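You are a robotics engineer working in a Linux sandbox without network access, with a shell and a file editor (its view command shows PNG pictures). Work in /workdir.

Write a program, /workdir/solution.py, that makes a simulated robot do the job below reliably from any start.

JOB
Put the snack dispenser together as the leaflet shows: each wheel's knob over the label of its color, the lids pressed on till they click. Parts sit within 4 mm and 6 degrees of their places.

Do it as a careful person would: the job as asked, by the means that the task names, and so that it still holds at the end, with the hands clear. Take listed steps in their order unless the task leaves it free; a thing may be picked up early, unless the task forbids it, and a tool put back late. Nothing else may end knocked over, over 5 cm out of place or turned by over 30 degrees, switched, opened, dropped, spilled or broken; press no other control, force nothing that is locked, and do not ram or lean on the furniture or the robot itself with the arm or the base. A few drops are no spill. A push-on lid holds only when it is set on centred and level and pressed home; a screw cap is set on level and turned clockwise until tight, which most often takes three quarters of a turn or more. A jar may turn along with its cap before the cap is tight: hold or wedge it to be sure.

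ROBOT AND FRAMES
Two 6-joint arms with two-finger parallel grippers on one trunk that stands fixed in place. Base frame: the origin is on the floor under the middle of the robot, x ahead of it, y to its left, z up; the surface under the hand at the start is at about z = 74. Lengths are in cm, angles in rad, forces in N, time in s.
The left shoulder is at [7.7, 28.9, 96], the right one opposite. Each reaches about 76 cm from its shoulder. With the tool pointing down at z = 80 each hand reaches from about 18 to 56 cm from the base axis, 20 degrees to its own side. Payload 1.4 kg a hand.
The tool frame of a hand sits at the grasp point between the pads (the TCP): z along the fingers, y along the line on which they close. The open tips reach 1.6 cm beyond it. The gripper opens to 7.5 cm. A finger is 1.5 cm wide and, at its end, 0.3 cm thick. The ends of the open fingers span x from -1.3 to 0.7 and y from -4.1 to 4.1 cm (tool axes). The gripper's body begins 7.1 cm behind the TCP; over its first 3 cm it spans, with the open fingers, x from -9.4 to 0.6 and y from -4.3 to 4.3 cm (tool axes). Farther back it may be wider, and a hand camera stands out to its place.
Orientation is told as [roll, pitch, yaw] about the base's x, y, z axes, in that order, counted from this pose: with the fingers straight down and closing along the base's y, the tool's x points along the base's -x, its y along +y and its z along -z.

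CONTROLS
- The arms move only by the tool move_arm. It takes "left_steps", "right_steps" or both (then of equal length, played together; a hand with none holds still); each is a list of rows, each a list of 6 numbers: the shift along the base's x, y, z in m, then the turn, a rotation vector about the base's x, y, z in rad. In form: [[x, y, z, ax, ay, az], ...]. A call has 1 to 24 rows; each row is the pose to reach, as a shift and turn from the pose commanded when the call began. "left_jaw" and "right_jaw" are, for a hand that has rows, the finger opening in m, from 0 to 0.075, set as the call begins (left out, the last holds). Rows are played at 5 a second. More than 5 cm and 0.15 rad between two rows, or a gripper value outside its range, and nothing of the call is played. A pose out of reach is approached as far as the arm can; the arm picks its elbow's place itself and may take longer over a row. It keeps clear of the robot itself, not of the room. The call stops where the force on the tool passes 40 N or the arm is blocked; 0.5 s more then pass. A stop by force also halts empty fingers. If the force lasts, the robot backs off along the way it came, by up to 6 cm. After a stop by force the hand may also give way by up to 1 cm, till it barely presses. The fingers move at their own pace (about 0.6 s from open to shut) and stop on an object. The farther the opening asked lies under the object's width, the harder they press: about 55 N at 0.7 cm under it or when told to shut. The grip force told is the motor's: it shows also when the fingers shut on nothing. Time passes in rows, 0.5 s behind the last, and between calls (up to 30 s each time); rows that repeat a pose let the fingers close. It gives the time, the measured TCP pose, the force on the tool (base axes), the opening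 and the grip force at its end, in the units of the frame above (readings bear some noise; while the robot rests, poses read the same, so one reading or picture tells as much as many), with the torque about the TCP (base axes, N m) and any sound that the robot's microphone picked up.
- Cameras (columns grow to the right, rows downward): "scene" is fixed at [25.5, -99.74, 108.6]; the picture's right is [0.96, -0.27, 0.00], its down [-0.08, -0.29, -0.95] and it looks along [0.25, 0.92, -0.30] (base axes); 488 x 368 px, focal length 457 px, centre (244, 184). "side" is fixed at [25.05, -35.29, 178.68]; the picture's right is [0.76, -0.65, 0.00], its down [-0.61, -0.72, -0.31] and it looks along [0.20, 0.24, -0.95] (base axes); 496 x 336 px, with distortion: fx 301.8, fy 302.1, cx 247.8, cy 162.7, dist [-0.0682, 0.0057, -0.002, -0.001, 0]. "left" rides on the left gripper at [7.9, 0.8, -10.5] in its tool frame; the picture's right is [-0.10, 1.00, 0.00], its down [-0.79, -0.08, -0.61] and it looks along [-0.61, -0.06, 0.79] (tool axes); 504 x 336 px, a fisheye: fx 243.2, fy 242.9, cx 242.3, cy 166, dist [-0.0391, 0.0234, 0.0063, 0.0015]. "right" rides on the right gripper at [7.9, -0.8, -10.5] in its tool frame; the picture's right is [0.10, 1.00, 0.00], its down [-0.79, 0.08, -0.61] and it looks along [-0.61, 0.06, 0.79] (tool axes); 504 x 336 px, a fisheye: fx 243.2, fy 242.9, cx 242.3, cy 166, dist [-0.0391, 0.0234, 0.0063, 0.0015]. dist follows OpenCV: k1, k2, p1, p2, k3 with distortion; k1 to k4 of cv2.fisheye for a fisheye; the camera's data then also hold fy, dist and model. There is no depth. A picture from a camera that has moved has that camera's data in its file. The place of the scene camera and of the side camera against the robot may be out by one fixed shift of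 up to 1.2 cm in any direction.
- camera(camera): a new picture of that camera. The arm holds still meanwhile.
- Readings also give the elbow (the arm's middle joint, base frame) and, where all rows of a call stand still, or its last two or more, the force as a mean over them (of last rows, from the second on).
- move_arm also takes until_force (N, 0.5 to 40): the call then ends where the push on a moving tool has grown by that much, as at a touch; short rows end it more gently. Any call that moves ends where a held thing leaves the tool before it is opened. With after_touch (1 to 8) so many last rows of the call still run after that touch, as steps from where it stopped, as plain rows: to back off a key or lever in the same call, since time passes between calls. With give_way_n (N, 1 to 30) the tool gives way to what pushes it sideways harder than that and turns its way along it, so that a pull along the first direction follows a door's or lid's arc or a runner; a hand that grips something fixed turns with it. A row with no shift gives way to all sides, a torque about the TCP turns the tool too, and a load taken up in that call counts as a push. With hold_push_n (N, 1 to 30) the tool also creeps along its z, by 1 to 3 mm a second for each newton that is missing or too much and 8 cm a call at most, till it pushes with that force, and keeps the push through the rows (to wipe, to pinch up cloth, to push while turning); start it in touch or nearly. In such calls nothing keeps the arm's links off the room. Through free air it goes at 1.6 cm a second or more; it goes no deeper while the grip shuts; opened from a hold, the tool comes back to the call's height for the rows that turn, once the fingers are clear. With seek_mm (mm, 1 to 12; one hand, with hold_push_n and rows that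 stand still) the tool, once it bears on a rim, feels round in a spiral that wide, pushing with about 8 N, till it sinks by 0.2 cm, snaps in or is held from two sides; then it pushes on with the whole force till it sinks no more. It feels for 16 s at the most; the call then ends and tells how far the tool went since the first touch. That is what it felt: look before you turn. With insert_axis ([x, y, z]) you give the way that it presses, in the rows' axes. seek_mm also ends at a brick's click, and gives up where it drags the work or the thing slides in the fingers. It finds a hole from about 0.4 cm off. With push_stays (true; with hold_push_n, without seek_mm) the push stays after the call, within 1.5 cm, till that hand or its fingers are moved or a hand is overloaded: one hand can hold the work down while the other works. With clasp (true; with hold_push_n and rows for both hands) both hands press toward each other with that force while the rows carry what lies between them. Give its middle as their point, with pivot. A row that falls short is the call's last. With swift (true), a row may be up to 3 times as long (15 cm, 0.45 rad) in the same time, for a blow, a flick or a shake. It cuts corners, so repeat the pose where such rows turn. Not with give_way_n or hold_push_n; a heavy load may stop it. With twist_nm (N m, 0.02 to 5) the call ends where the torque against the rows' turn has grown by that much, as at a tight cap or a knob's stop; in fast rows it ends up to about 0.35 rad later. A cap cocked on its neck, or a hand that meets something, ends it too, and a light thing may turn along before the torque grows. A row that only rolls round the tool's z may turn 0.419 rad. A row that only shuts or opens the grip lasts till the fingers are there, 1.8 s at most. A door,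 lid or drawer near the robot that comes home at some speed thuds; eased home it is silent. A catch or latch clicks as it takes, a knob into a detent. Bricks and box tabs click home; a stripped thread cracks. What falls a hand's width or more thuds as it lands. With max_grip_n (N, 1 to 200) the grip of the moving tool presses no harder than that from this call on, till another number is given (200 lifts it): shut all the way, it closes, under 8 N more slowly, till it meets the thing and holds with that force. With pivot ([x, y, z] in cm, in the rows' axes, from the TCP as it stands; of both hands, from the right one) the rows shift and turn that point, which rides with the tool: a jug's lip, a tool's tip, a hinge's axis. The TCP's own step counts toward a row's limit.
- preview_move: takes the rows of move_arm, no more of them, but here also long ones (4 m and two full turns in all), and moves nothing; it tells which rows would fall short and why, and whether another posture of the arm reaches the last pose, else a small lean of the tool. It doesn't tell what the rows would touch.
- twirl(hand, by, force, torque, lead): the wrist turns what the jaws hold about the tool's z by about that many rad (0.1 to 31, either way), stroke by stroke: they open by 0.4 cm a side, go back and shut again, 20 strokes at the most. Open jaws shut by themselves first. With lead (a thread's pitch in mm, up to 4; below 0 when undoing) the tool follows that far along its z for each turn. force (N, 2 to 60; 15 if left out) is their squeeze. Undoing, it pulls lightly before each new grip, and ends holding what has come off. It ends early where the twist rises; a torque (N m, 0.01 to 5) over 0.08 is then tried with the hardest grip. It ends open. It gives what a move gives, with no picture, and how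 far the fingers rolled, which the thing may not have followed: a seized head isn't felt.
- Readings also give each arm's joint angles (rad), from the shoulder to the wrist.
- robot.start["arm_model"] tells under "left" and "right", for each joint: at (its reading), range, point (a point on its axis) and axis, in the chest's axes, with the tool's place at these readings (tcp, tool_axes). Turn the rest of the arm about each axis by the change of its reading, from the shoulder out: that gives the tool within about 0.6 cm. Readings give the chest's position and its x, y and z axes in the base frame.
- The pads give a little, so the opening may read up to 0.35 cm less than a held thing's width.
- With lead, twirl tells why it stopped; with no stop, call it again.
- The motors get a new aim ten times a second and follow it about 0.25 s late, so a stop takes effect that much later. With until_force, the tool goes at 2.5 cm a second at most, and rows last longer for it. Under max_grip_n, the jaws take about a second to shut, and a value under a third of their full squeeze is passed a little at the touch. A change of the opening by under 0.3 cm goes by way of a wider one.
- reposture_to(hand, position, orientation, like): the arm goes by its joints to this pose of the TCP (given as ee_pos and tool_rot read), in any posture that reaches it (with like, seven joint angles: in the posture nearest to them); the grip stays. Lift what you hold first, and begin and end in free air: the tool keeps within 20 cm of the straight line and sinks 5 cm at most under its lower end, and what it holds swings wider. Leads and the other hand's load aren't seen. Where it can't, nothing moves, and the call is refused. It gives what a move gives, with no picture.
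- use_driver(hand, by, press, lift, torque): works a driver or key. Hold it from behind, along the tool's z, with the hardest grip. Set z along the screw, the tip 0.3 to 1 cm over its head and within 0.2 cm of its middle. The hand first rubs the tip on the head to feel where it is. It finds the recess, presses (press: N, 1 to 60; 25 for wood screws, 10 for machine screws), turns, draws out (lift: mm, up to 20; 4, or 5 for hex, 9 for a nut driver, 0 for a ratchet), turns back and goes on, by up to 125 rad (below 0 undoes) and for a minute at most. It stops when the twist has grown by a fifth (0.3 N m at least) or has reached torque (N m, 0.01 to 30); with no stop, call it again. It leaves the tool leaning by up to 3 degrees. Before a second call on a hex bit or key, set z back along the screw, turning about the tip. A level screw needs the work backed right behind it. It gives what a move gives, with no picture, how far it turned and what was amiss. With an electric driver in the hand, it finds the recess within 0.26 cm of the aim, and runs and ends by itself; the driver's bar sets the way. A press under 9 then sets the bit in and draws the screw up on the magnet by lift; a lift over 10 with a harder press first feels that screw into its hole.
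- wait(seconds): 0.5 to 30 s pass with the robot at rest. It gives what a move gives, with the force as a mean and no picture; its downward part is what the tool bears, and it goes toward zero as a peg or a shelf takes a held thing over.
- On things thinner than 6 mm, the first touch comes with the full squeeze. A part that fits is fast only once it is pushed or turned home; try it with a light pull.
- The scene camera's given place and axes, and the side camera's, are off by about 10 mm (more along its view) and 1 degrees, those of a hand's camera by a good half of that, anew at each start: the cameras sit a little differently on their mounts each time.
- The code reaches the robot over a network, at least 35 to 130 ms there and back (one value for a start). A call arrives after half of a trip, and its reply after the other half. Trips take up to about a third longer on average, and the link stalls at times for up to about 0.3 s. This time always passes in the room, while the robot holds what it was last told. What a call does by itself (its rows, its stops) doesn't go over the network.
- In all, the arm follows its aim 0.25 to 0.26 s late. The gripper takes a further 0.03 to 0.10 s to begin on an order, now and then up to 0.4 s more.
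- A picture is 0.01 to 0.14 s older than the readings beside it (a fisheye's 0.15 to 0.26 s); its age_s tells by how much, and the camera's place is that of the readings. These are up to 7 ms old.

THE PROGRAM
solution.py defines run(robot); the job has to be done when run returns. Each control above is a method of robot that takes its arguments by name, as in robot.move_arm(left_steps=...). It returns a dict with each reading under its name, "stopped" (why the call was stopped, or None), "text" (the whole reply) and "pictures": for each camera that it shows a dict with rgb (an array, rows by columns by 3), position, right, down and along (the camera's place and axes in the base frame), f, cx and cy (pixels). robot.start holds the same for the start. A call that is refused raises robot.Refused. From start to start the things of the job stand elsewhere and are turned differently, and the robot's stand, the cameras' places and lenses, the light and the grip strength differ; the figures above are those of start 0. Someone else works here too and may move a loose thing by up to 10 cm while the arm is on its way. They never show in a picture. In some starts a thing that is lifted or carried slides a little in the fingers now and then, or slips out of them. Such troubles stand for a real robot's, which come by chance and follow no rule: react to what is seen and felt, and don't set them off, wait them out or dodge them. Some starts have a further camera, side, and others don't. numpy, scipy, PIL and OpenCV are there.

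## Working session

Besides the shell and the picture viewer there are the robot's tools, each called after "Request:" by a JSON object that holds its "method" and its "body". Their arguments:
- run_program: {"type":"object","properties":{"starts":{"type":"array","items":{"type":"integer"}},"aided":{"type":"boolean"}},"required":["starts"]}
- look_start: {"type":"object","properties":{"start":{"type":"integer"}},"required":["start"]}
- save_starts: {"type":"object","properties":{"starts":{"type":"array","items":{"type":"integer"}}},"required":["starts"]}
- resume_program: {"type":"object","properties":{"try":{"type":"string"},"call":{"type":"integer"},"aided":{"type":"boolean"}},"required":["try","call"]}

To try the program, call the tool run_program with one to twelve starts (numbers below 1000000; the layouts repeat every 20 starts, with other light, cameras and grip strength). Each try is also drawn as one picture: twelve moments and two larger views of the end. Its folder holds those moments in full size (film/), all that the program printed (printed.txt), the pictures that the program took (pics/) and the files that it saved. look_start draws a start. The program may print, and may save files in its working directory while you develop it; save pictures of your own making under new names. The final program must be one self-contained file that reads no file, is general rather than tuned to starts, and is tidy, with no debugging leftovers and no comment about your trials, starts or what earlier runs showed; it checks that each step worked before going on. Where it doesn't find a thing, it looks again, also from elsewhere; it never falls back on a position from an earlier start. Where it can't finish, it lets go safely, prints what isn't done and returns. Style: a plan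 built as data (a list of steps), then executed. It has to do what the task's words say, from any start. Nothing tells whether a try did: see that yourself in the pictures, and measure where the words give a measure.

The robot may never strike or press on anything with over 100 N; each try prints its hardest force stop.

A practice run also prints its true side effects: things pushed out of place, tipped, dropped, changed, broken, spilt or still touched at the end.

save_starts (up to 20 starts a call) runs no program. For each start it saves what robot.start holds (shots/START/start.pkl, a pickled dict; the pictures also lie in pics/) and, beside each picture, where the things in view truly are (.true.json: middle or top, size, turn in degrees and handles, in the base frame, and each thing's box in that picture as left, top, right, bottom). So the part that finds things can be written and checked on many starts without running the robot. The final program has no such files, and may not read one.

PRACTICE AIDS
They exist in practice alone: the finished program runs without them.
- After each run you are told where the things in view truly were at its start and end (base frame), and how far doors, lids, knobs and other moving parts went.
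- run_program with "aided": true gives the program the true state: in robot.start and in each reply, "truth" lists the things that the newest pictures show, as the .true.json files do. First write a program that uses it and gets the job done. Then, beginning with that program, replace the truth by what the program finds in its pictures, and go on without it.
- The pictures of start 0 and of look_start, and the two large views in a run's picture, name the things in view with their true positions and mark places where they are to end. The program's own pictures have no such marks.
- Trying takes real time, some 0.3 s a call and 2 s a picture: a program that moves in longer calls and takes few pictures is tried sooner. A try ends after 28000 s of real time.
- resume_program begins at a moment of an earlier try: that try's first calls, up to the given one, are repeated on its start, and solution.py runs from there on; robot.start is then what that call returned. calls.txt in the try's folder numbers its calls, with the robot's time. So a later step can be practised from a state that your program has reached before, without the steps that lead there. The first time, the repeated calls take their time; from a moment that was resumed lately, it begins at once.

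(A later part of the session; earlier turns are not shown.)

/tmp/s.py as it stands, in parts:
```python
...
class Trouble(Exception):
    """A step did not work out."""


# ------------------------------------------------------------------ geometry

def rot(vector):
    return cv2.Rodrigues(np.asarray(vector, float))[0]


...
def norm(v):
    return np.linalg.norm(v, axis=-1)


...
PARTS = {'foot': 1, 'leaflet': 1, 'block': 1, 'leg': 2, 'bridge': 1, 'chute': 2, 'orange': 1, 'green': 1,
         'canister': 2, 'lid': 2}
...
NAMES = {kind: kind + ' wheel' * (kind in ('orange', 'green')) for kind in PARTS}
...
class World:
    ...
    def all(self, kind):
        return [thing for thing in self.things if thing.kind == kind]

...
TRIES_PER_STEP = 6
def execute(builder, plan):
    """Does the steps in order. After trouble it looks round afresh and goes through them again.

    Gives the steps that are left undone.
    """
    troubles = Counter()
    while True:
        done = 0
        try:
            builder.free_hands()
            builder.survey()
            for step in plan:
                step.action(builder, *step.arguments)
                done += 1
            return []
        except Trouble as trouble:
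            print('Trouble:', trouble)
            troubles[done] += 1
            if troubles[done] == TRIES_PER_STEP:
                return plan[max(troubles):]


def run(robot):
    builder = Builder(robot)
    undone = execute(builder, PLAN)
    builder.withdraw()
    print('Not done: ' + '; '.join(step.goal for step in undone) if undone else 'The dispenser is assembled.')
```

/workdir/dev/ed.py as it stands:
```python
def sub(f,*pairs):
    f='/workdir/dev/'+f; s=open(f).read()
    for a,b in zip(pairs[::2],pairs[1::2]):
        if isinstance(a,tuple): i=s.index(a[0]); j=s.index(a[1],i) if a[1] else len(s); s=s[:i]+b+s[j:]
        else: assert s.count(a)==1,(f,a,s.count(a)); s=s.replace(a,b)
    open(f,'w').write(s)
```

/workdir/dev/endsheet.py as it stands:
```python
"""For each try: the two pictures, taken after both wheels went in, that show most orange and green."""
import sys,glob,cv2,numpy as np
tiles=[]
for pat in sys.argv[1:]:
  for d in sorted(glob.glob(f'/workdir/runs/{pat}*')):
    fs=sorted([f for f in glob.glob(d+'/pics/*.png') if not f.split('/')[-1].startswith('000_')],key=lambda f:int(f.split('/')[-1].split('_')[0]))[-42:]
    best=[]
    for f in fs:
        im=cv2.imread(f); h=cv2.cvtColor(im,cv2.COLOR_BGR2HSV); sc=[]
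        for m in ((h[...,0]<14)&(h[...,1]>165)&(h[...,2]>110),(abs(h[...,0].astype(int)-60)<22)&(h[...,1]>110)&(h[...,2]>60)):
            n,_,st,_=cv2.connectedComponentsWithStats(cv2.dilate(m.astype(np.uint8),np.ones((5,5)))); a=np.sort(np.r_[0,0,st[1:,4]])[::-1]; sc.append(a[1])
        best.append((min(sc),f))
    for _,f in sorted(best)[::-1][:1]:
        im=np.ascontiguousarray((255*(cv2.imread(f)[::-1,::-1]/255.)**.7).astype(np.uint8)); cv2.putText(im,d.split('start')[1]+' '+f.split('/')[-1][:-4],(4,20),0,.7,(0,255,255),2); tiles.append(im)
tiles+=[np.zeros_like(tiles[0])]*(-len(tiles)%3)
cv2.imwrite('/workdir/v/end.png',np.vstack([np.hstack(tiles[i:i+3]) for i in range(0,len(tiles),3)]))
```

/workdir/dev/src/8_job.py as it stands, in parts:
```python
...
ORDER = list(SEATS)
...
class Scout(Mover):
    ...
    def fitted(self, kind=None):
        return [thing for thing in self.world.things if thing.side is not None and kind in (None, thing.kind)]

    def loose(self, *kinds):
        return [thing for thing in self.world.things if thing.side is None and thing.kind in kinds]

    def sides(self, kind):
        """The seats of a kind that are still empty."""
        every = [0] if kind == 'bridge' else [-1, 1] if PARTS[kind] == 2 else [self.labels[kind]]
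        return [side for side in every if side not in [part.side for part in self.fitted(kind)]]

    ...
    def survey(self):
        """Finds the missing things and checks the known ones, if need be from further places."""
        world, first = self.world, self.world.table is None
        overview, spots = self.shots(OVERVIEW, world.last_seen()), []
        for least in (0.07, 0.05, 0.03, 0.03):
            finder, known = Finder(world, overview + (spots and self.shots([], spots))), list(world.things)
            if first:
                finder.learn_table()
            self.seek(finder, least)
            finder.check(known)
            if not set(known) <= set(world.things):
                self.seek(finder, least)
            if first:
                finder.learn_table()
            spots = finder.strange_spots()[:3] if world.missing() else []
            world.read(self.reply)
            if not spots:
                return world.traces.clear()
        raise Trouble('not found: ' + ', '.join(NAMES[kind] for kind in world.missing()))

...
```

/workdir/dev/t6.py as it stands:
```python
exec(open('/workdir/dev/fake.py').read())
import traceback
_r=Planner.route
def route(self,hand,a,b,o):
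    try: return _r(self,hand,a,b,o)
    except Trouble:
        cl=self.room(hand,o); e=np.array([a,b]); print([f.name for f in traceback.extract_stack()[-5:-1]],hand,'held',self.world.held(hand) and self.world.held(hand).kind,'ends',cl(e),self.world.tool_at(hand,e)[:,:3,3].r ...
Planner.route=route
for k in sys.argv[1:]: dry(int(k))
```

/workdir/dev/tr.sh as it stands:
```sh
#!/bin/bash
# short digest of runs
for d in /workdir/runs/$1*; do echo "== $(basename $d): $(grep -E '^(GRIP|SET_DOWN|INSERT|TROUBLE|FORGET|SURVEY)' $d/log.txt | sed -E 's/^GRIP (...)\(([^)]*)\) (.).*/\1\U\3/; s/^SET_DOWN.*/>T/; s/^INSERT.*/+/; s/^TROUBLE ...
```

```bash
cd /workdir; dev/tr.sh 028; for s in 304 318; do echo == $s; grep -nE 'DROPPING|TROUBLE|^SURVEY|^TABLE|FORGET|^GRIP|^SET_DOWN|^INSERT' runs/028_start$s/log.txt | cut -c1-260; done; for s in 305 316 317; do grep -h DROPPING runs/028_start$s/log.txt; done
```

```text
== 028_start304: S briL>T (forget bri(40,34,-172) lose) <<the bridge is no longer in the hand #92>> S fooL legL+ (forget leg(50,-3,94) lose) <<the leg is no longer in the hand #184>> <<not found: leg #361>> S <<not found: leg #536>> S <<not found: leg #710>> S <<not found: leg #885>> S 
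== 028_start305: S legR+ legR+ (forget leg(50,-19,-45) lose) <<the leg is no longer in the hand #102>> S legR+ briL+ (forget bri(40,-3,92) lose) <<the bridge is no longer in the hand #214>> S briL>T briL+ chuL+ (forget chu(46,-3,-84) lose) <<the chute is no longer in the hand #349>> S chuR>T chuR+ chuL+ 
== 028_start316: S briL>T (forget bri(39,30,-6) lose) <<the bridge is no longer in the hand #92>> (forget ora(35,29,118) check) S fooL legR+ (forget leg(54,-6,-112) lose) <<the leg is no longer in the hand #191>> S legR+ legR+ briL+ chuL+ (forget chu(47,20,-132) lose) <<the chute is no longer in the hand #398>> S chuL+ chuL>T chuL+ 
== 028_start317: S chuR>T (forget chu(43,-43,47) lose) <<the chute is no longer in the hand #56>> S legR+ (forget leg(47,-21,-75) lose) <<the leg is no longer in the hand #119>> S legR+ legR+ briR+ (forget bri(46,-9,-81) lose) <<the bridge is no longer in the hand #278>> S briR>T briR+ chuL+ chuR+ 
== 028_start318: S briR>T (forget bri(41,-9,-162) lose) <<the bridge is no longer in the hand #58>> S briR (forget bri(40,-8,30) lose) <<the bridge is no longer in the hand #119>> S briR>T briR>T fooR <<the foot is not where it was #225>> (forget foo(54,2,-91) grip) S fooR fooL legR+ legR+ (forget leg(44,-12,-60) lose) <<the leg is no longer in the hand #409>> <<not found: leg #585>> S <<not found: leg #759>> S <<not found: leg #933>> S 
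== 304
78:SURVEY pics 1-24 foo(51,5,179)[18 -1  0] lea(78,16,-87) blo(48,-10,88)[16 -2  0] bri(28,-4,78)[17  0  0] chu(38,18,-116)[18  0  0] chu(27,22,94)[18  1  0] can(61,56,-176)[21 -2  0] can(49,23,134)[20 -1  0] lid(42,-26,41)[14 -3  0] leg(48,-7,87)[16 -2  1] le
79:TABLE [20, 20, 21] [-49.  73.]
80:GRIP bri(28,-4,78) left z[-0.34  0.   -0.94] p[ 0.31 -0.    2.04] w5.6 [234s #75]
91:SET_DOWN bridge left [37.06 33.61] -167 [250s #88]
93:DROPPING bridge [40.8  32.88 87.88] #90
95:FORGET bri(40,34,-172) by lose [256s #91]
97:TROUBLE the bridge is no longer in the hand ['carry_out', 'g', 'set_down', 'travel', 'lose'] #92
131:SURVEY pics 29-42 foo(51,5,179)[17 -2  0] lea(78,16,-87) blo(47,-10,88)[16 -2  0] chu(38,17,-116)[18 -1  0] chu(27,22,94)[18  0  0] can(61,55,-176)[21 -3  0] can(49,23,134)[19 -2  0] lid(41,-26,41)[14 -3  0] leg(48,-7,86)[15 -2  1] leg(47,-14,88)[15 -2  0]
132:TABLE [20, 20, 21] [-49.  73.]
133:GRIP foo(51,5,179) left z[-0.71  0.   -0.71] p[-10.37  -0.     3.73] w3.1 [320s #135]
160:GRIP leg(48,-7,86) left z[-0.43 -0.25 -0.87] p[0. 0. 7.] w2.0 [350s #167]
171:INSERT leg left -1 [362s #181]
173:DROPPING leg [48.21 -6.2  79.27] #182
175:FORGET leg(50,-3,94) by lose [365s #183]
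177:TROUBLE the leg is no longer in the hand ['fit', 'g', 'insert', 'travel', 'lose'] #184
311:TROUBLE not found: leg ['run', 'run', 'execute', 'survey', 'survey'] #361
312:SURVEY pics 55-112 foo(42,5,-180)[18 -1  0] lea(78,16,-87) blo(47,-10,88)[16 -2  0] chu(38,17,-116)[18 -1  0] chu(27,22,94)[18  0  0] can(61,55,-176)[21 -3  0] can(49,23,134)[19 -2  0] lid(42,-26,41)[15 -2  0] leg(47,-14,83)[16 -2  1] ora(40,43,0)[19  0  0
313:TABLE [20, 20, 21] [-49.  73.]
440:TROUBLE not found: leg ['run', 'run', 'execute', 'survey', 'survey'] #536
441:SURVEY pics 113-170 foo(42,5,-180)[18 -1  0] lea(78,16,-87) blo(47,-10,89)[16 -2  0] chu(38,17,-116)[18 -1  0] chu(27,22,94)[18  0  0] can(61,55,-176)[20 -3  0] can(49,23,134)[19 -2  0] lid(42,-26,41)[15 -2  0] leg(47,-14,81)[16 -2  1] ora(40,43,0)[19  0  
442:TABLE [20, 20, 21] [-49.  73.]
568:TROUBLE not found: leg ['run', 'run', 'execute', 'survey', 'survey'] #710
569:SURVEY pics 171-228 foo(42,5,-180)[17 -1  0] lea(78,16,-87) blo(48,-10,89)[16 -2  0] chu(38,17,-116)[18 -1  0] chu(27,22,95)[18  0  0] can(61,55,-176)[20 -3  0] can(49,23,134)[19 -2  0] lid(42,-26,41)[15 -2  0] leg(47,-14,81)[16 -2  1] ora(40,43,0)[19  0  
570:TABLE [20, 20, 21] [-49.  73.]
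697:TROUBLE not found: leg ['run', 'run', 'execute', 'survey', 'survey'] #885
698:SURVEY pics 229-286 foo(42,5,-180)[17 -1  0] lea(78,16,-87) blo(47,-10,89)[16 -2  0] chu(38,17,-116)[18 -1  0] chu(27,22,95)[18  0  0] can(61,55,-176)[20 -3  0] can(49,23,134)[19 -2  0] lid(42,-26,41)[15 -2  0] leg(47,-14,81)[16 -2  1] ora(40,43,0)[19  0  
699:TABLE [20, 20, 21] [-49.  73.]
== 318
44:SURVEY pics 1-12 foo(54,2,-91)[-3  1  0] lea(78,-2,-92) blo(46,-20,-86)[-2  1  0] leg(46,-16,-86)[-3  2  1] leg(47,-23,-87)[-3  2  1] bri(37,3,-90)[-3  1  0] chu(49,31,18)[-4  2  0] chu(52,21,18)[-4  1  0] ora(34,36,-6)[-3  2  0] gre(41,23,-3)[-4  1  0] can
45:TABLE [29, 29, 29] [-58.  63.]
46:GRIP bri(37,3,-90) right z[-0.34  0.   -0.94] p[ 0.31 -0.    2.04] w5.6 [152s #38]
61:SET_DOWN bridge right [ 38.05 -28.84] 110 [171s #55]
63:DROPPING bridge [40.19 -7.68 83.85] #56
65:FORGET bri(41,-9,-162) by lose [175s #57]
67:TROUBLE the bridge is no longer in the hand ['carry_out', 'g', 'set_down', 'travel', 'lose'] #58
101:SURVEY pics 17-32 foo(54,2,-91)[-4  1  0] lea(78,-2,-92) blo(46,-20,-86)[-3  2  0] leg(46,-16,-86)[-4  2  1] leg(47,-23,-88)[-3  2  1] chu(49,31,18)[-4  2  0] chu(52,21,18)[-4  2  0] ora(34,36,-6)[-3  2  0] gre(41,24,-3)[-4  2  0] can(60,31,-159)[-3  2  0]
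102:TABLE [29, 29, 29] [-58.  63.]
103:GRIP bri(40,-8,31) right z[ 0.34  0.   -0.94] p[-0.31  0.    2.04] w5.6 [235s #107]
111:FORGET bri(40,-8,30) by lose [251s #118]
113:TROUBLE the bridge is no longer in the hand ['slide', 'shift', 'play', 'play', 'lose'] #119
114:   PLAY TROUBLE the bridge is no longer in the hand , -0.422, 0.523]
157:SURVEY pics 36-51 foo(54,2,-91)[-4  2  0] lea(78,-2,-92) blo(46,-20,-86)[-3  3  0] leg(46,-16,-86)[-3  3  1] leg(47,-23,-88)[-3  3  1] chu(49,31,18)[-4  2  0] chu(52,21,18)[-4  2  0] ora(34,36,-6)[-3  2  0] gre(41,24,-3)[-3  2  0] can(60,31,-159)[-3  3  0]
158:TABLE [29, 29, 29] [-58.  63.]
159:GRIP bri(40,-8,31) right z[ 0.34  0.   -0.94] p[-0.31  0.    2.04] w5.6 [319s #169]
171:SET_DOWN bridge right [36.82 -7.1 ] 92 [334s #183]
180:GRIP bri(37,-7,93) right z[ 0.34  0.   -0.94] p[-0.31  0.    2.04] w5.6 [354s #193]
193:SET_DOWN bridge right [ 40.29 -32.26] -70 [367s #210]
202:GRIP foo(54,2,-91) right z[ 0.    0.5  -0.87] p[10.8  -0.31  3.84] w3.1 [384s #222]
205:TROUBLE the foot is not where it was ['execute', 'place_foot', 'g', 'grip', 'close_in'] #225
208:FORGET foo(54,2,-91) by grip [389s #227]
243:SURVEY pics 65-80 lea(78,-2,-92) blo(46,-20,-85)[-3  3  0] leg(46,-16,-82)[-4  3  1] leg(47,-23,-92)[-4  3  1] chu(49,31,18)[-6  2  0] chu(52,21,18)[-5  2  0] ora(34,36,-6)[-5  2  0] gre(41,24,-3)[-5  2  0] can(60,31,-159)[-5  3  0] can(51,49,-33)[-5  3  0
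244:TABLE [29, 29, 29] [-58.  63.]
245:GRIP foo(59,3,-92) right z[-0.13  0.48 -0.87] p[10.88 -0.3   3.84] w3.1 [444s #276]
275:GRIP foo(52,2,-122) left z[-0.5   0.5  -0.71] p[-10.5   -0.3    3.73] w3.1 [479s #311]
302:GRIP leg(47,-23,-91) right z[-0.13  0.48 -0.87] p[0. 0. 7.] w2.0 [514s #345]
316:INSERT leg right -1 [528s #361]
346:GRIP leg(46,-16,-79) right z[ 0.    0.34 -0.94] p[0. 0. 7.] w2.0 [557s #392]
357:INSERT leg right 1 [570s #406]
359:DROPPING leg [ 43.85 -13.34  80.17] #407
361:FORGET leg(44,-12,-60) by lose [574s #408]
363:TROUBLE the leg is no longer in the hand ['fit', 'g', 'insert', 'travel', 'lose'] #409
496:TROUBLE not found: leg ['run', 'run', 'execute', 'survey', 'survey'] #585
497:SURVEY pics 112-169 lea(78,-2,-92) blo(46,-20,-86)[-4  4  0] leg(41,11,-52 s-1)[-5  2  1] chu(49,31,18)[-6  2  0] chu(52,21,18)[-5  2  0] ora(34,36,-6)[-5  2  0] gre(41,24,-3)[-5  2  0] can(60,31,-159)[-5  2  0] can(51,49,-33)[-5  3  0] lid(53,-34,-142)[-3
498:TABLE [29, 29, 29] [-58.  63.]
627:TROUBLE not found: leg ['run', 'run', 'execute', 'survey', 'survey'] #759
628:SURVEY pics 170-227 lea(78,-2,-92) blo(46,-20,-86)[-4  3  0] leg(41,11,-52 s-1)[-5  2  1] chu(49,31,18)[-5  2  0] chu(52,21,18)[-5  2  0] ora(34,36,-6)[-5  2  0] gre(41,24,-3)[-5  2  0] can(60,31,-159)[-5  2  0] can(51,49,-32)[-5  3  0] lid(53,-34,-142)[-3
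629:TABLE [29, 29, 29] [-58.  63.]
761:TROUBLE not found: leg ['run', 'run', 'execute', 'survey', 'survey'] #933
762:SURVEY pics 228-285 lea(78,-2,-92) blo(46,-20,-86)[-4  3  0] leg(41,11,-52 s-1)[-5  2  1] chu(49,31,18)[-5  2  0] chu(52,21,18)[-5  2  0] ora(34,36,-6)[-5  2  0] gre(41,24,-3)[-5  2  0] can(60,31,-159)[-5  3  0] can(51,49,-32)[-5  3  0] lid(53,-34,-142)[-3
763:TABLE [29, 29, 29] [-58.  63.]
DROPPING leg [ 50.18 -20.63  81.16] #100
DROPPING bridge [36.66 -3.76 83.13] #212
DROPPING chute [47.52  0.72 88.03] #347
DROPPING bridge [38.29 25.28 86.77] #90
DROPPING leg [ 53.97 -11.33  79.04] #189
DROPPING chute [46.77 22.08 83.77] #396
DROPPING chute [ 43.09 -42.45  85.01] #54
DROPPING leg [ 46.79 -22.85  79.86] #117
DROPPING bridge [42.95 -7.78 88.59] #276
```

View /workdir/runs/028_start304/film.png

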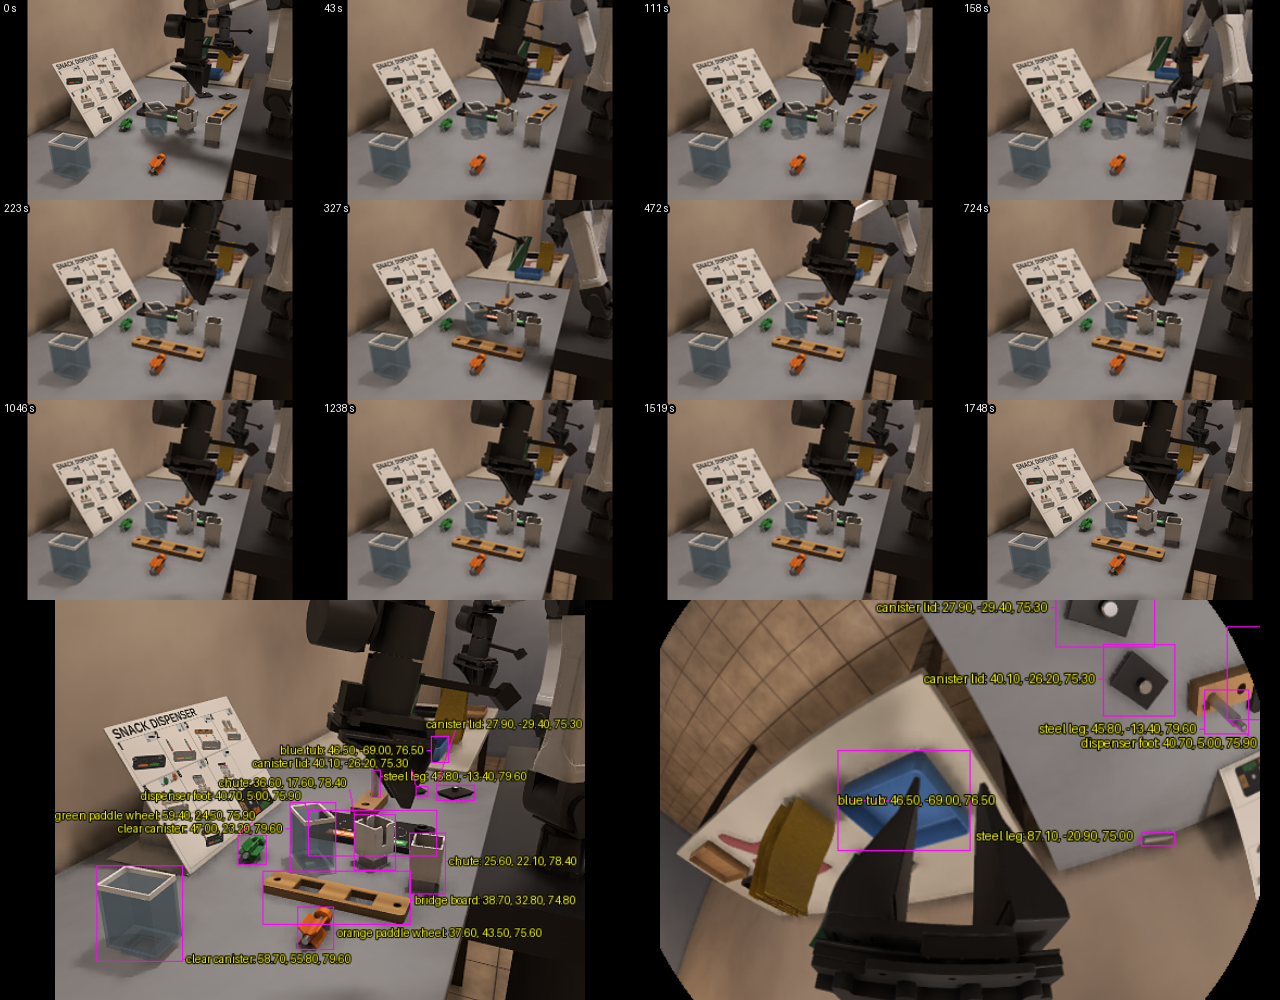

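```bash
cd /workdir; for s in 304 305 316 317 318; do grep -oE '\[[0-9]+s' runs/028_start$s/log.txt | tail -1; done; sed -n 103,116p runs/028_start318/log.txt | cut -c1-330; cd dev; python3 - <<'E'
from ed import sub
sub('src/1_geom.py',
'''    """A step did not work out."""
''',
'''    """A step did not work out."""
    tries = 1


class NotFound(Trouble):
    """A long search was in vain. That counts as several tries."""
    tries = 3
''')
sub('src/8_job.py',
"raise Trouble('not found: '","raise NotFound('not found: '",
'''    def loose(self, *kinds):''',
'''    def unfitted(self):
        return [NAMES[kind] for kind in ORDER for _ in range(PARTS[kind] - len(self.fitted(kind)))]

    def loose(self, *kinds):''')
sub('src/9_main.py',
'''            troubles[done] += 1
            if troubles[done] == TRIES_PER_STEP:''',
'''            troubles[done] += trouble.tries
            if troubles[done] >= TRIES_PER_STEP:''',
('''    print('Not done: ' +''',None),
'''    if undone:
        print('Not done:', '; '.join(step.goal for step in undone))
        print('Parts not seen in their places:', ', '.join(builder.unfitted()) or 'none')
    else:
        print('The dispenser is assembled.')
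''')
E
cat src/[1-9]*.py > /tmp/s.py; python3 lint.py /tmp/s.py; cat src/9_main.py; grep -n '#' /tmp/s.py | cut -c1-150
```

```text
[2033s
[710s
[792s
[631s
[1952s
GRIP bri(40,-8,31) right z[ 0.34  0.   -0.94] p[-0.31  0.    2.04] w5.6 [235s #107]
   t212 #108 r n17 jaw7.2  at[37.86 -8.81 81.98] off[-0.7  0.6  1.7] F[-2.  0.  1.] w7.15 
  LOOK 33 r close_in foo74/98 bri80/179 blo85/124 lid48/26! lid49/52 can42/34! gre61/34 ora59/20 leg69/54 leg75/48 
   t216 #111 r n6  [20] at[38.66 -8.58 79.  ] off[-1.9  0.2  0.8] F[-3. -2.  2.] w7.15 
  LOOK 34 r close_in foo73/79 bri81/181 blo84/121 lid51/47 can50/32! gre66/32 ora61/20 leg77/39 leg81/24 
   t218 #114 r n4  [20] at[39.45 -8.27 76.97] off[-1.5  0.1  0.7] F[-3. -1.  2.] w7.15 
  LOOK 35 r close_in foo70/70 bri80/179 blo84/100 lid60/32 can53/31 gre62/30 ora67/20 leg75/34 
   t222 #117 r n4 jaw0.0  at[39.54 -8.2  76.96] off[-0.6  0.5  0.8] F[-2. -0.  3.] w5.57 
FORGET bri(40,-8,30) by lose [251s #118]
   t226 #119 r n4   at[39.57 -8.37 83.49] off[ 0.1  0.1 -2.6] F[ 1.  0. -2.] w0.0 
TROUBLE the bridge is no longer in the hand ['slide', 'shift', 'play', 'play', 'lose'] #119
   PLAY TROUBLE the bridge is no longer in the hand , -0.422, 0.523]
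right_contact_force: [1.1, 0.2, -2.4]
right_moment: [0.02, -0.04, -0.01]
2375 lines; long: []


# ---------------------------------------------------------------------- plan

Step = namedtuple('Step', 'goal action arguments')
PLAN = [Step('clear the foot', Builder.clear_foot, ()),
        Step('bring the foot within reach', Builder.place_foot, ()),
        Step('fetch the parts from behind it', Builder.gather, ()),
        Step('stand the legs in the sockets', Builder.fit_all, ('leg',)),
        Step('set the bridge on the pegs', Builder.fit_all, ('bridge',)),
        Step('set the chutes into the bridge', Builder.fit_all, ('chute',)),
        Step('fit the orange wheel over its label', Builder.fit_all, ('orange',)),
        Step('fit the green wheel over its label', Builder.fit_all, ('green',)),
        Step('set the canisters on the chutes', Builder.fit_all, ('canister',)),
        Step('press on the lids', Builder.fit_all, ('lid',)),
        Step('check the dispenser', Builder.inspect, ())]
TRIES_PER_STEP = 6


def execute(builder, plan):
    """Does the steps in order. After trouble it looks round afresh and goes through them again.

    Gives the steps that are left undone.
    """
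    troubles = Counter()
    while True:
        done = 0
        try:
            builder.free_hands()
            builder.survey()
            for step in plan:
                step.action(builder, *step.arguments)
                done += 1
            return []
        except Trouble as trouble:
            print('Trouble:', trouble)
            troubles[done] += trouble.tries
            if troubles[done] >= TRIES_PER_STEP:
                return plan[max(troubles):]


def run(robot):
    builder = Builder(robot)
    undone = execute(builder, PLAN)
    builder.withdraw()
    if undone:
        print('Not done:', '; '.join(step.goal for step in undone))
        print('Parts not seen in their places:', ', '.join(builder.unfitted()) or 'none')
    else:
        print('The dispenser is assembled.')
35:# ------------------------------------------------------------------ geometry
112:# ---------------------------------------------------------------- kinematics
177:# -------------------------------------------------------------------- shapes
406:# How each kind can rest on the table: first as it should stand, then as it may lie after a fall.
413:# Each surface's lightness, warmth and greenness against the table's, from least to most.
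466:# -------------------------------------------------------------------- vision
662:# --------------------------------------------------------------- world model
907:# -------------------------------------------------------------------- grasps
1034:# Where the parts go in the foot's frame, how deep they go into what, and the turns that look the same.
1092:# ---------------------------------------------------------- room for the arm
1098:# Balls that fill the forearm: their shares of the elbow and the two wrist joints, and their radii.
1326:# -------------------------------------------------------------------- motion
1443:# ------------------------------------------------------------------- finding
1677:# -------------------------------------------------------------------- skills
1685:# Poses of the left hand (point, heading, tilt, roll) from which its camera sees the table; the right one mirrors them.
2327:# ---------------------------------------------------------------------- plan
```

```bash
cd /workdir/dev; rm -rf /tmp/src_bak6; cp -r src /tmp/src_bak6; cat src/[1-9]*.py > ../solution.py; cp ../solution.py /tmp/final_v1.py; grep -nE "open\(|pickle|import os|truth|imwrite|imread" ../solution.py; md5sum ../solution.py; cd ..; OMP_NUM_THREADS=1 python3 dev/t6.py 17
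```

```text
6bbd3ce32f83985e30ebcde99f81f39d  ../solution.py
17 ok 15s sim500 e23 legR30 legR20 briR10 chuL50 chuL70 oraR39 greR30>T greL44 canL60 canL55p lidR40 lidR40
```

Request:
{"method": "run_program", "body": {"starts": [216,217,218,219,220,221]}}

```text
start 216: the program ran to its end; ended at 1027 s after 745 calls; force stops 0; side effects: none; picture: runs/029_start216/film.png
truly, at the start (base frame, cm): dispenser foot middle [53.6, -4.3, 75.9], turned -7.0 degrees; bridge board middle [29.3, 9.7, 74.8], turned 92.0 degrees; steel leg middle [38.9, -23.1, 79.6], turned -94.0 degrees; chute middle [50.3, 12.3, 78.4], turned -103.0 degrees; orange paddle wheel middle [34.9, 29.1, 75.6], turned 118.0 degrees; clear canister middle [62.5, 16.8, 79.6], turned -60.0 degrees; steel leg middle [38.5, -30.1, 79.6], turned -94.0 degrees; chute middle [45.4, 28.7, 78.4], turned 84.0 degrees; green paddle wheel middle [49.2, 37.6, 75.9], turned -133.0 degrees; clear canister middle [74.5, 16.9, 79.6], turned -12.0 degrees; canister lid middle [32.2, -10.8, 75.3], turned -62.0 degrees; canister lid middle [35.0, -41.5, 75.3], turned -14.0 degrees; packing block middle [38.7, -26.6, 75.3], turned -94.0 degrees
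truly, at the end (base frame, cm): dispenser foot middle [43.6, 3.0, 75.9], turned -27.0 degrees; bridge board middle [43.6, 3.0, 84.9], turned -27.0 degrees; steel leg middle [34.0, 7.9, 80.8], turned -57.0 degrees; chute middle [39.5, 5.1, 87.7], turned 153.0 degrees; orange paddle wheel middle [39.1, 4.4, 88.5], turned -27.0 degrees; clear canister middle [47.8, 0.9, 96.5], turned -28.0 degrees; steel leg middle [53.2, -1.9, 80.8], turned -118.0 degrees; chute middle [47.8, 0.8, 87.7], turned -28.0 degrees; green paddle wheel middle [47.5, 0.1, 88.5], turned -28.0 degrees; clear canister middle [39.5, 5.1, 96.5], turned -27.0 degrees; canister lid middle [47.8, 0.9, 102.8], turned -28.0 degrees; canister lid middle [39.5, 5.1, 102.8], turned -27.0 degrees; packing block middle [38.7, -26.6, 75.3], turned -94.0 degrees
Trouble: the bridge is not where it was
The dispenser is assembled.

start 217: the program ran to its end; ended at 911 s after 677 calls; force stops 0; side effects: none; picture: runs/029_start217/film.png
truly, at the start (base frame, cm): dispenser foot middle [46.7, -8.8, 75.9], turned -80.0 degrees; bridge board middle [30.5, -5.7, 74.8], turned -105.0 degrees; steel leg middle [48.8, -28.5, 79.6], turned -87.0 degrees; chute middle [61.3, -12.9, 78.4], turned -163.0 degrees; orange paddle wheel middle [28.3, 24.9, 75.6], turned -9.0 degrees; clear canister middle [47.3, 15.4, 79.6], turned 33.0 degrees; steel leg middle [49.2, -35.5, 79.6], turned -87.0 degrees; chute middle [42.7, 30.7, 78.4], turned -47.0 degrees; green paddle wheel middle [32.5, 12.6, 75.9], turned 112.0 degrees; clear canister middle [67.6, 28.9, 79.6], turned 69.0 degrees; canister lid middle [32.6, -29.8, 75.3], turned 109.0 degrees; canister lid middle [49.7, -52.9,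 75.3], turned -168.0 degrees; packing block middle [49.0, -32.0, 75.3], turned -87.0 degrees
truly, at the end (base frame, cm): dispenser foot middle [46.4, -8.7, 75.9], turned -81.0 degrees; bridge board middle [46.5, -8.7, 84.9], turned -81.0 degrees; steel leg middle [44.8, 2.0, 80.8], turned -35.0 degrees; chute middle [45.7, -4.1, 87.7], turned -81.0 degrees; orange paddle wheel middle [45.1, -4.2, 88.5], turned -82.0 degrees; clear canister middle [47.2, -13.3, 96.5], turned -82.0 degrees; steel leg middle [48.1, -19.4, 80.8], turned -65.0 degrees; chute middle [47.2, -13.3, 87.7], turned -82.0 degrees; green paddle wheel middle [46.5, -13.5, 88.5], turned -82.0 degrees; clear canister middle [45.8, -4.1, 96.5], turned 98.0 degrees; canister lid middle [47.2, -13.3, 102.8], turned 97.0 degrees; canister lid middle [45.8, -4.1, 102.8], turned -82.0 degrees; packing block middle [49.0, -32.0, 75.3], turned -87.0 degrees; candy chimney middle [32.5, 81.5, 76.0], turned -90.0 degrees
Trouble: the hand met something at the green wheel
The dispenser is assembled.

start 218: the program ran to its end; ended at 1003 s after 788 calls; force stops 0; side effects: none; picture: runs/029_start218/film.png
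truly, at the start (base frame, cm): dispenser foot middle [54.1, 1.7, 75.9], turned -91.0 degrees; bridge board middle [37.7, 2.6, 74.8], turned -90.0 degrees; steel leg middle [46.5, -16.4, 79.6], turned -86.0 degrees; chute middle [52.7, 20.9, 78.4], turned -162.0 degrees; orange paddle wheel middle [34.6, 36.3, 75.6], turned -6.0 degrees; clear canister middle [60.6, 31.2, 79.6], turned -159.0 degrees; steel leg middle [47.0, -23.4, 79.6], turned -86.0 degrees; chute middle [49.1, 31.2, 78.4], turned -162.0 degrees; green paddle wheel middle [41.5, 23.4, 75.9], turned -4.0 degrees; clear canister middle [51.5, 48.5, 79.6], turned -33.0 degrees; canister lid middle [59.4, -20.0, 75.3], turned -172.0 degrees; canister lid middle [53.5, -34.0, 75.3], turned -142.0 degrees; packing block middle [46.7, -19.9, 75.3], turned -86.0 degrees; candy chimney middle [37.5, 91.5, 76.0], turned -90.0 degrees
truly, at the end (base frame, cm): dispenser foot middle [42.3, 2.2, 75.9], turned -70.0 degrees; bridge board middle [42.3, 2.2, 84.9], turned -70.0 degrees; steel leg middle [45.9, -8.0, 80.8], turned -81.0 degrees; chute middle [40.7, 6.6, 87.7], turned -71.0 degrees; orange paddle wheel middle [39.7, 6.2, 88.5], turned -71.0 degrees; clear canister middle [43.9, -2.3, 96.5], turned 110.0 degrees; steel leg middle [38.7, 12.4, 80.8], turned -56.0 degrees; chute middle [43.9, -2.3, 87.7], turned 109.0 degrees; green paddle wheel middle [43.1, -2.5, 88.5], turned -70.0 degrees; clear canister middle [40.7, 6.6, 96.5], turned -71.0 degrees; canister lid middle [43.9, -2.3, 102.8], turned 110.0 degrees; canister lid middle [40.7, 6.6, 102.8], turned -71.0 degrees; packing block middle [46.6, -19.9, 75.3], turned -86.0 degrees
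Trouble: the foot is not where it was
The dispenser is assembled.

start 219: the program ran to its end; ended at 980 s after 714 calls; force stops 0; side effects: none; picture: runs/029_start219/film.png
truly, at the start (base frame, cm): dispenser foot middle [53.0, 3.8, 75.9], turned -89.0 degrees; bridge board middle [38.0, 2.7, 74.8], turned -81.0 degrees; steel leg middle [55.4, -21.2, 79.6], turned -98.0 degrees; chute middle [30.8, 40.6, 78.4], turned 150.0 degrees; orange paddle wheel middle [41.2, 50.0, 75.6], turned -34.0 degrees; clear canister middle [53.2, 24.7, 79.6], turned 74.0 degrees; steel leg middle [54.4, -28.2, 79.6], turned -98.0 degrees; chute middle [37.8, 29.7, 78.4], turned 2.0 degrees; green paddle wheel middle [29.2, 26.0, 75.9], turned 140.0 degrees; clear canister middle [50.1, 35.8, 79.6], turned 10.0 degrees; canister lid middle [35.2, -21.3, 75.3], turned -125.0 degrees; canister lid middle [39.2, -42.0, 75.3], turned -158.0 degrees; packing block middle [54.9, -24.7, 75.3], turned -98.0 degrees
truly, at the end (base frame, cm): dispenser foot middle [42.2, 1.8, 75.9], turned -59.0 degrees; bridge board middle [42.3, 1.8, 84.9], turned -59.0 degrees; steel leg middle [47.9, -7.4, 80.8], turned -73.0 degrees; chute middle [39.8, 5.8, 87.7], turned 121.0 degrees; orange paddle wheel middle [39.0, 5.3, 88.5], turned -59.0 degrees; clear canister middle [39.8, 5.8, 96.5], turned -58.0 degrees; steel leg middle [36.7, 11.0, 80.8], turned -54.0 degrees; chute middle [44.8, -2.3, 87.7], turned -59.0 degrees; green paddle wheel middle [44.0, -2.7, 88.5], turned -59.0 degrees; clear canister middle [44.7, -2.3, 96.5], turned -59.0 degrees; canister lid middle [44.7, -2.3, 102.8], turned -59.0 degrees; canister lid middle [39.8, 5.8, 102.8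], turned -58.0 degrees; packing block middle [54.8, -24.7, 75.3], turned -98.0 degrees
Trouble: not in place: leg
The dispenser is assembled.

start 220: the program ran to its end; ended at 929 s after 705 calls; force stops 0; side effects: none; picture: runs/029_start220/film.png
truly, at the start (base frame, cm): dispenser foot middle [55.1, -7.0, 75.9], turned -115.0 degrees; bridge board middle [37.0, -12.7, 74.8], turned -99.0 degrees; steel leg middle [47.8, -31.0, 79.6], turned -111.0 degrees; chute middle [62.2, 19.2, 78.4], turned -62.0 degrees; orange paddle wheel middle [33.9, 18.9, 75.6], turned 101.0 degrees; clear canister middle [75.5, 11.2, 79.6], turned 46.0 degrees; steel leg middle [45.3, -37.5, 79.6], turned -111.0 degrees; chute middle [38.7, 30.7, 78.4], turned 86.0 degrees; green paddle wheel middle [32.9, 9.6, 75.9], turned -92.0 degrees; clear canister middle [51.3, 19.4, 79.6], turned 60.0 degrees; canister lid middle [35.1, -36.3, 75.3], turned 77.0 degrees; canister lid middle [38.7, -52.8, 75.3], turned -164.0 degrees; packing block middle [46.5, -34.2, 75.3], turned -111.0 degrees; candy chimney middle [37.5, 76.5, 76.0], turned -90.0 degrees
truly, at the end (base frame, cm): dispenser foot middle [43.2, 0.2, 75.9], turned -174.0 degrees; bridge board middle [43.3, 0.2, 84.9], turned -174.0 degrees; steel leg middle [32.5, -0.9, 80.8], turned 25.0 degrees; chute middle [38.5, -0.3, 87.7], turned 6.0 degrees; orange paddle wheel middle [47.9, 1.5, 88.5], turned -174.0 degrees; clear canister middle [38.5, -0.4, 96.5], turned 6.0 degrees; steel leg middle [53.9, 1.3, 80.8], turned -71.0 degrees; chute middle [47.9, 0.7, 87.7], turned 6.0 degrees; green paddle wheel middle [38.5, 0.6, 88.5], turned -174.0 degrees; clear canister middle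 [47.9, 0.7, 96.5], turned 6.0 degrees; canister lid middle [47.9, 0.7, 102.8], turned -174.0 degrees; canister lid middle [38.5, -0.4, 102.8], turned 6.0 degrees; packing block middle [46.5, -34.2, 75.3], turned -111.0 degrees; candy chimney middle [37.5, 76.5, 76.0], turned -90.0 degrees
The dispenser is assembled.

start 221: the program ran to its end; ended at 1090 s after 811 calls; force stops 0; side effects: none; picture: runs/029_start221/film.png
truly, at the start (base frame, cm): dispenser foot middle [52.0, -14.1, 75.9], turned -86.0 degrees; bridge board middle [34.7, -15.4, 74.8], turned 102.0 degrees; steel leg middle [42.1, -34.4, 79.6], turned -87.0 degrees; chute middle [55.2, 23.6, 78.4], turned 55.0 degrees; orange paddle wheel middle [40.1, 11.4, 75.6], turned -101.0 degrees; clear canister middle [64.6, -9.2, 79.6], turned 82.0 degrees; steel leg middle [42.5, -41.4, 79.6], turned -87.0 degrees; chute middle [50.2, 9.5, 78.4], turned 176.0 degrees; green paddle wheel middle [59.4, 5.1, 75.9], turned 36.0 degrees; clear canister middle [42.2, 24.6, 79.6], turned 170.0 degrees; canister lid middle [33.0, -40.9, 75.3], turned 71.0 degrees; canister lid middle [52.9, -35.9, 75.3], turned -35.0 degrees; packing block middle [42.3, -37.9, 75.3], turned -87.0 degrees
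truly, at the end (base frame, cm): dispenser foot middle [39.2, 0.7, 75.9], turned -75.0 degrees; bridge board middle [39.2, 0.7, 84.9], turned 105.0 degrees; steel leg middle [41.9, -9.8, 80.8], turned -39.0 degrees; chute middle [40.4, -3.9, 87.7], turned 105.0 degrees; orange paddle wheel middle [37.3, 5.0, 88.5], turned -75.0 degrees; clear canister middle [38.0, 5.2, 96.5], turned 106.0 degrees; steel leg middle [36.4, 11.1, 80.8], turned -41.0 degrees; chute middle [38.0, 5.2, 87.7], turned -75.0 degrees; green paddle wheel middle [39.8, -4.0, 88.5], turned -75.0 degrees; clear canister middle [40.5, -3.9, 96.5], turned 105.0 degrees; canister lid middle [38.0, 5.2, 102.8], turned 106.0 degrees; canister lid middle [40.5, -3.9, 102.8], turned 105.0 degrees; packing block middle [42.2, -37.9, 75.3], turned -87.0 degrees; candy chimney middle [37.5, 76.5, 76.0], turned -90.0 degrees
Trouble: the orange wheel is no longer in the hand
The dispenser is assembled.
```

```bash
cd /workdir; cat > dev/meas.py <<'E'
"""stdin: start; foot; bridge; leg; chute; orange; can; leg; chute; green; can; lid; lid   (x y z yaw each)"""
import sys,numpy as np
K=['foot','bridge','leg','chute','orange','can','leg','chute','green','can','lid','lid']
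S={'bridge':(0,0,9.0),'leg':(10.8,0,4.9),'chute':(4.7,0,11.8),'orange':(4.7,-.8,12.6),'green':(4.7,-.8,12.6),'can':(4.7,0,20.6),'lid':(4.7,0,26.9)}
for l in sys.stdin:
    p=l.strip().split(';'); v=np.array([[float(x) for x in q.split()] for q in p[1:]]); f=v[0]; a=np.radians(f[3]); R=np.array([[np.cos(a),np.sin(a),0],[-np.sin(a),np.cos(a),0],[0,0,1]])
    worst=(0,''); turn=(0,''); sides={}
    for k,u in zip(K[1:],v[1:]):
        r=R@(u[:3]-f[:3]); s=np.sign(r[0]); sides.setdefault(k,[]).append(int(s)); e=np.linalg.norm(r-np.array(S[k])*[s,1,1])*10
        per=360 if k in('orange','green') else 180; t=0 if k=='leg' else abs((u[3]-f[3]+per/2)%per-per/2); worst=max(worst,(round(e,1),k)); turn=max(turn,(t,k))
    print(p[0],'worst mm',worst,'deg',turn,'orange side',sides['orange'],'green',sides['green'],'pairs',all(sum(sides[k])==0 for k in('leg','chute','can','lid')))
E
python3 dev/meas.py <<'E'
216;43.6 3.0 75.9 -27;43.6 3.0 84.9 -27;34.0 7.9 80.8 -57;39.5 5.1 87.7 153;39.1 4.4 88.5 -27;47.8 0.9 96.5 -28;53.2 -1.9 80.8 -118;47.8 0.8 87.7 -28;47.5 0.1 88.5 -28;39.5 5.1 96.5 -27;47.8 0.9 102.8 -28;39.5 5.1 102.8 -27
217;46.4 -8.7 75.9 -81;46.5 -8.7 84.9 -81;44.8 2.0 80.8 -35;45.7 -4.1 87.7 -81;45.1 -4.2 88.5 -82;47.2 -13.3 96.5 -82;48.1 -19.4 80.8 -65;47.2 -13.3 87.7 -82;46.5 -13.5 88.5 -82;45.8 -4.1 96.5 98;47.2 -13.3 102.8 97;45.8 -4.1 102.8 -82
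218;42.3 2.2 75.9 -70;42.3 2.2 84.9 -70;45.9 -8.0 80.8 -81;40.7 6.6 87.7 -71;39.7 6.2 88.5 -71;43.9 -2.3 96.5 110;38.7 12.4 80.8 -56;43.9 -2.3 87.7 109;43.1 -2.5 88.5 -70;40.7 6.6 96.5 -71;43.9 -2.3 102.8 110;40.7 6.6 102.8 -71
219;42.2 1.8 75.9 -59;42.3 1.8 84.9 -59;47.9 -7.4 80.8 -73;39.8 5.8 87.7 121;39.0 5.3 88.5 -59;39.8 5.8 96.5 -58;36.7 11.0 80.8 -54;44.8 -2.3 87.7 -59;44.0 -2.7 88.5 -59;44.7 -2.3 96.5 -59;44.7 -2.3 102.8 -59;39.8 5.8 102.8 -58
220;43.2 0.2 75.9 -174;43.3 0.2 84.9 -174;32.5 -0.9 80.8 25;38.5 -0.3 87.7 6;47.9 1.5 88.5 -174;38.5 -0.4 96.5 6;53.9 1.3 80.8 -71;47.9 0.7 87.7 6;38.5 0.6 88.5 -174;47.9 0.7 96.5 6;47.9 0.7 102.8 -174;38.5 -0.4 102.8 6
221;39.2 0.7 75.9 -75;39.2 0.7 84.9 105;41.9 -9.8 80.8 -39;40.4 -3.9 87.7 105;37.3 5.0 88.5 -75;38.0 5.2 96.5 106;36.4 11.1 80.8 -41;38.0 5.2 87.7 -75;39.8 -4.0 88.5 -75;40.5 -3.9 96.5 105;38.0 5.2 102.8 106;40.5 -3.9 102.8 105
E
python3 dev/endsheet.py 029; head -5 runs/029_start217/calls.txt; grep -v -E 'move_arm *$|camera *$' runs/029_start217/calls.txt | head -20; cat runs/029_start217/printed.txt
```

```text
216 worst mm (np.float64(0.9), 'lid') deg (np.float64(1.0), 'lid') orange side [-1] green [1] pairs True
217 worst mm (np.float64(2.3), 'orange') deg (np.float64(2.0), 'lid') orange side [-1] green [1] pairs True
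218 worst mm (np.float64(2.8), 'orange') deg (np.float64(1.0), 'orange') orange side [-1] green [1] pairs True
219 worst mm (np.float64(1.9), 'chute') deg (np.float64(1.0), 'lid') orange side [-1] green [1] pairs True
220 worst mm (np.float64(1.1), 'orange') deg (np.float64(0.0), 'orange') orange side [-1] green [1] pairs True
221 worst mm (np.float64(1.6), 'green') deg (np.float64(1.0), 'lid') orange side [-1] green [1] pairs True
1 3.0 s move_arm
2 6.7 s move_arm
3 7.5 s move_arm
4 7.6 s camera
5 12.0 s move_arm
Trouble: the hand met something at the green wheel
The dispenser is assembled.
```

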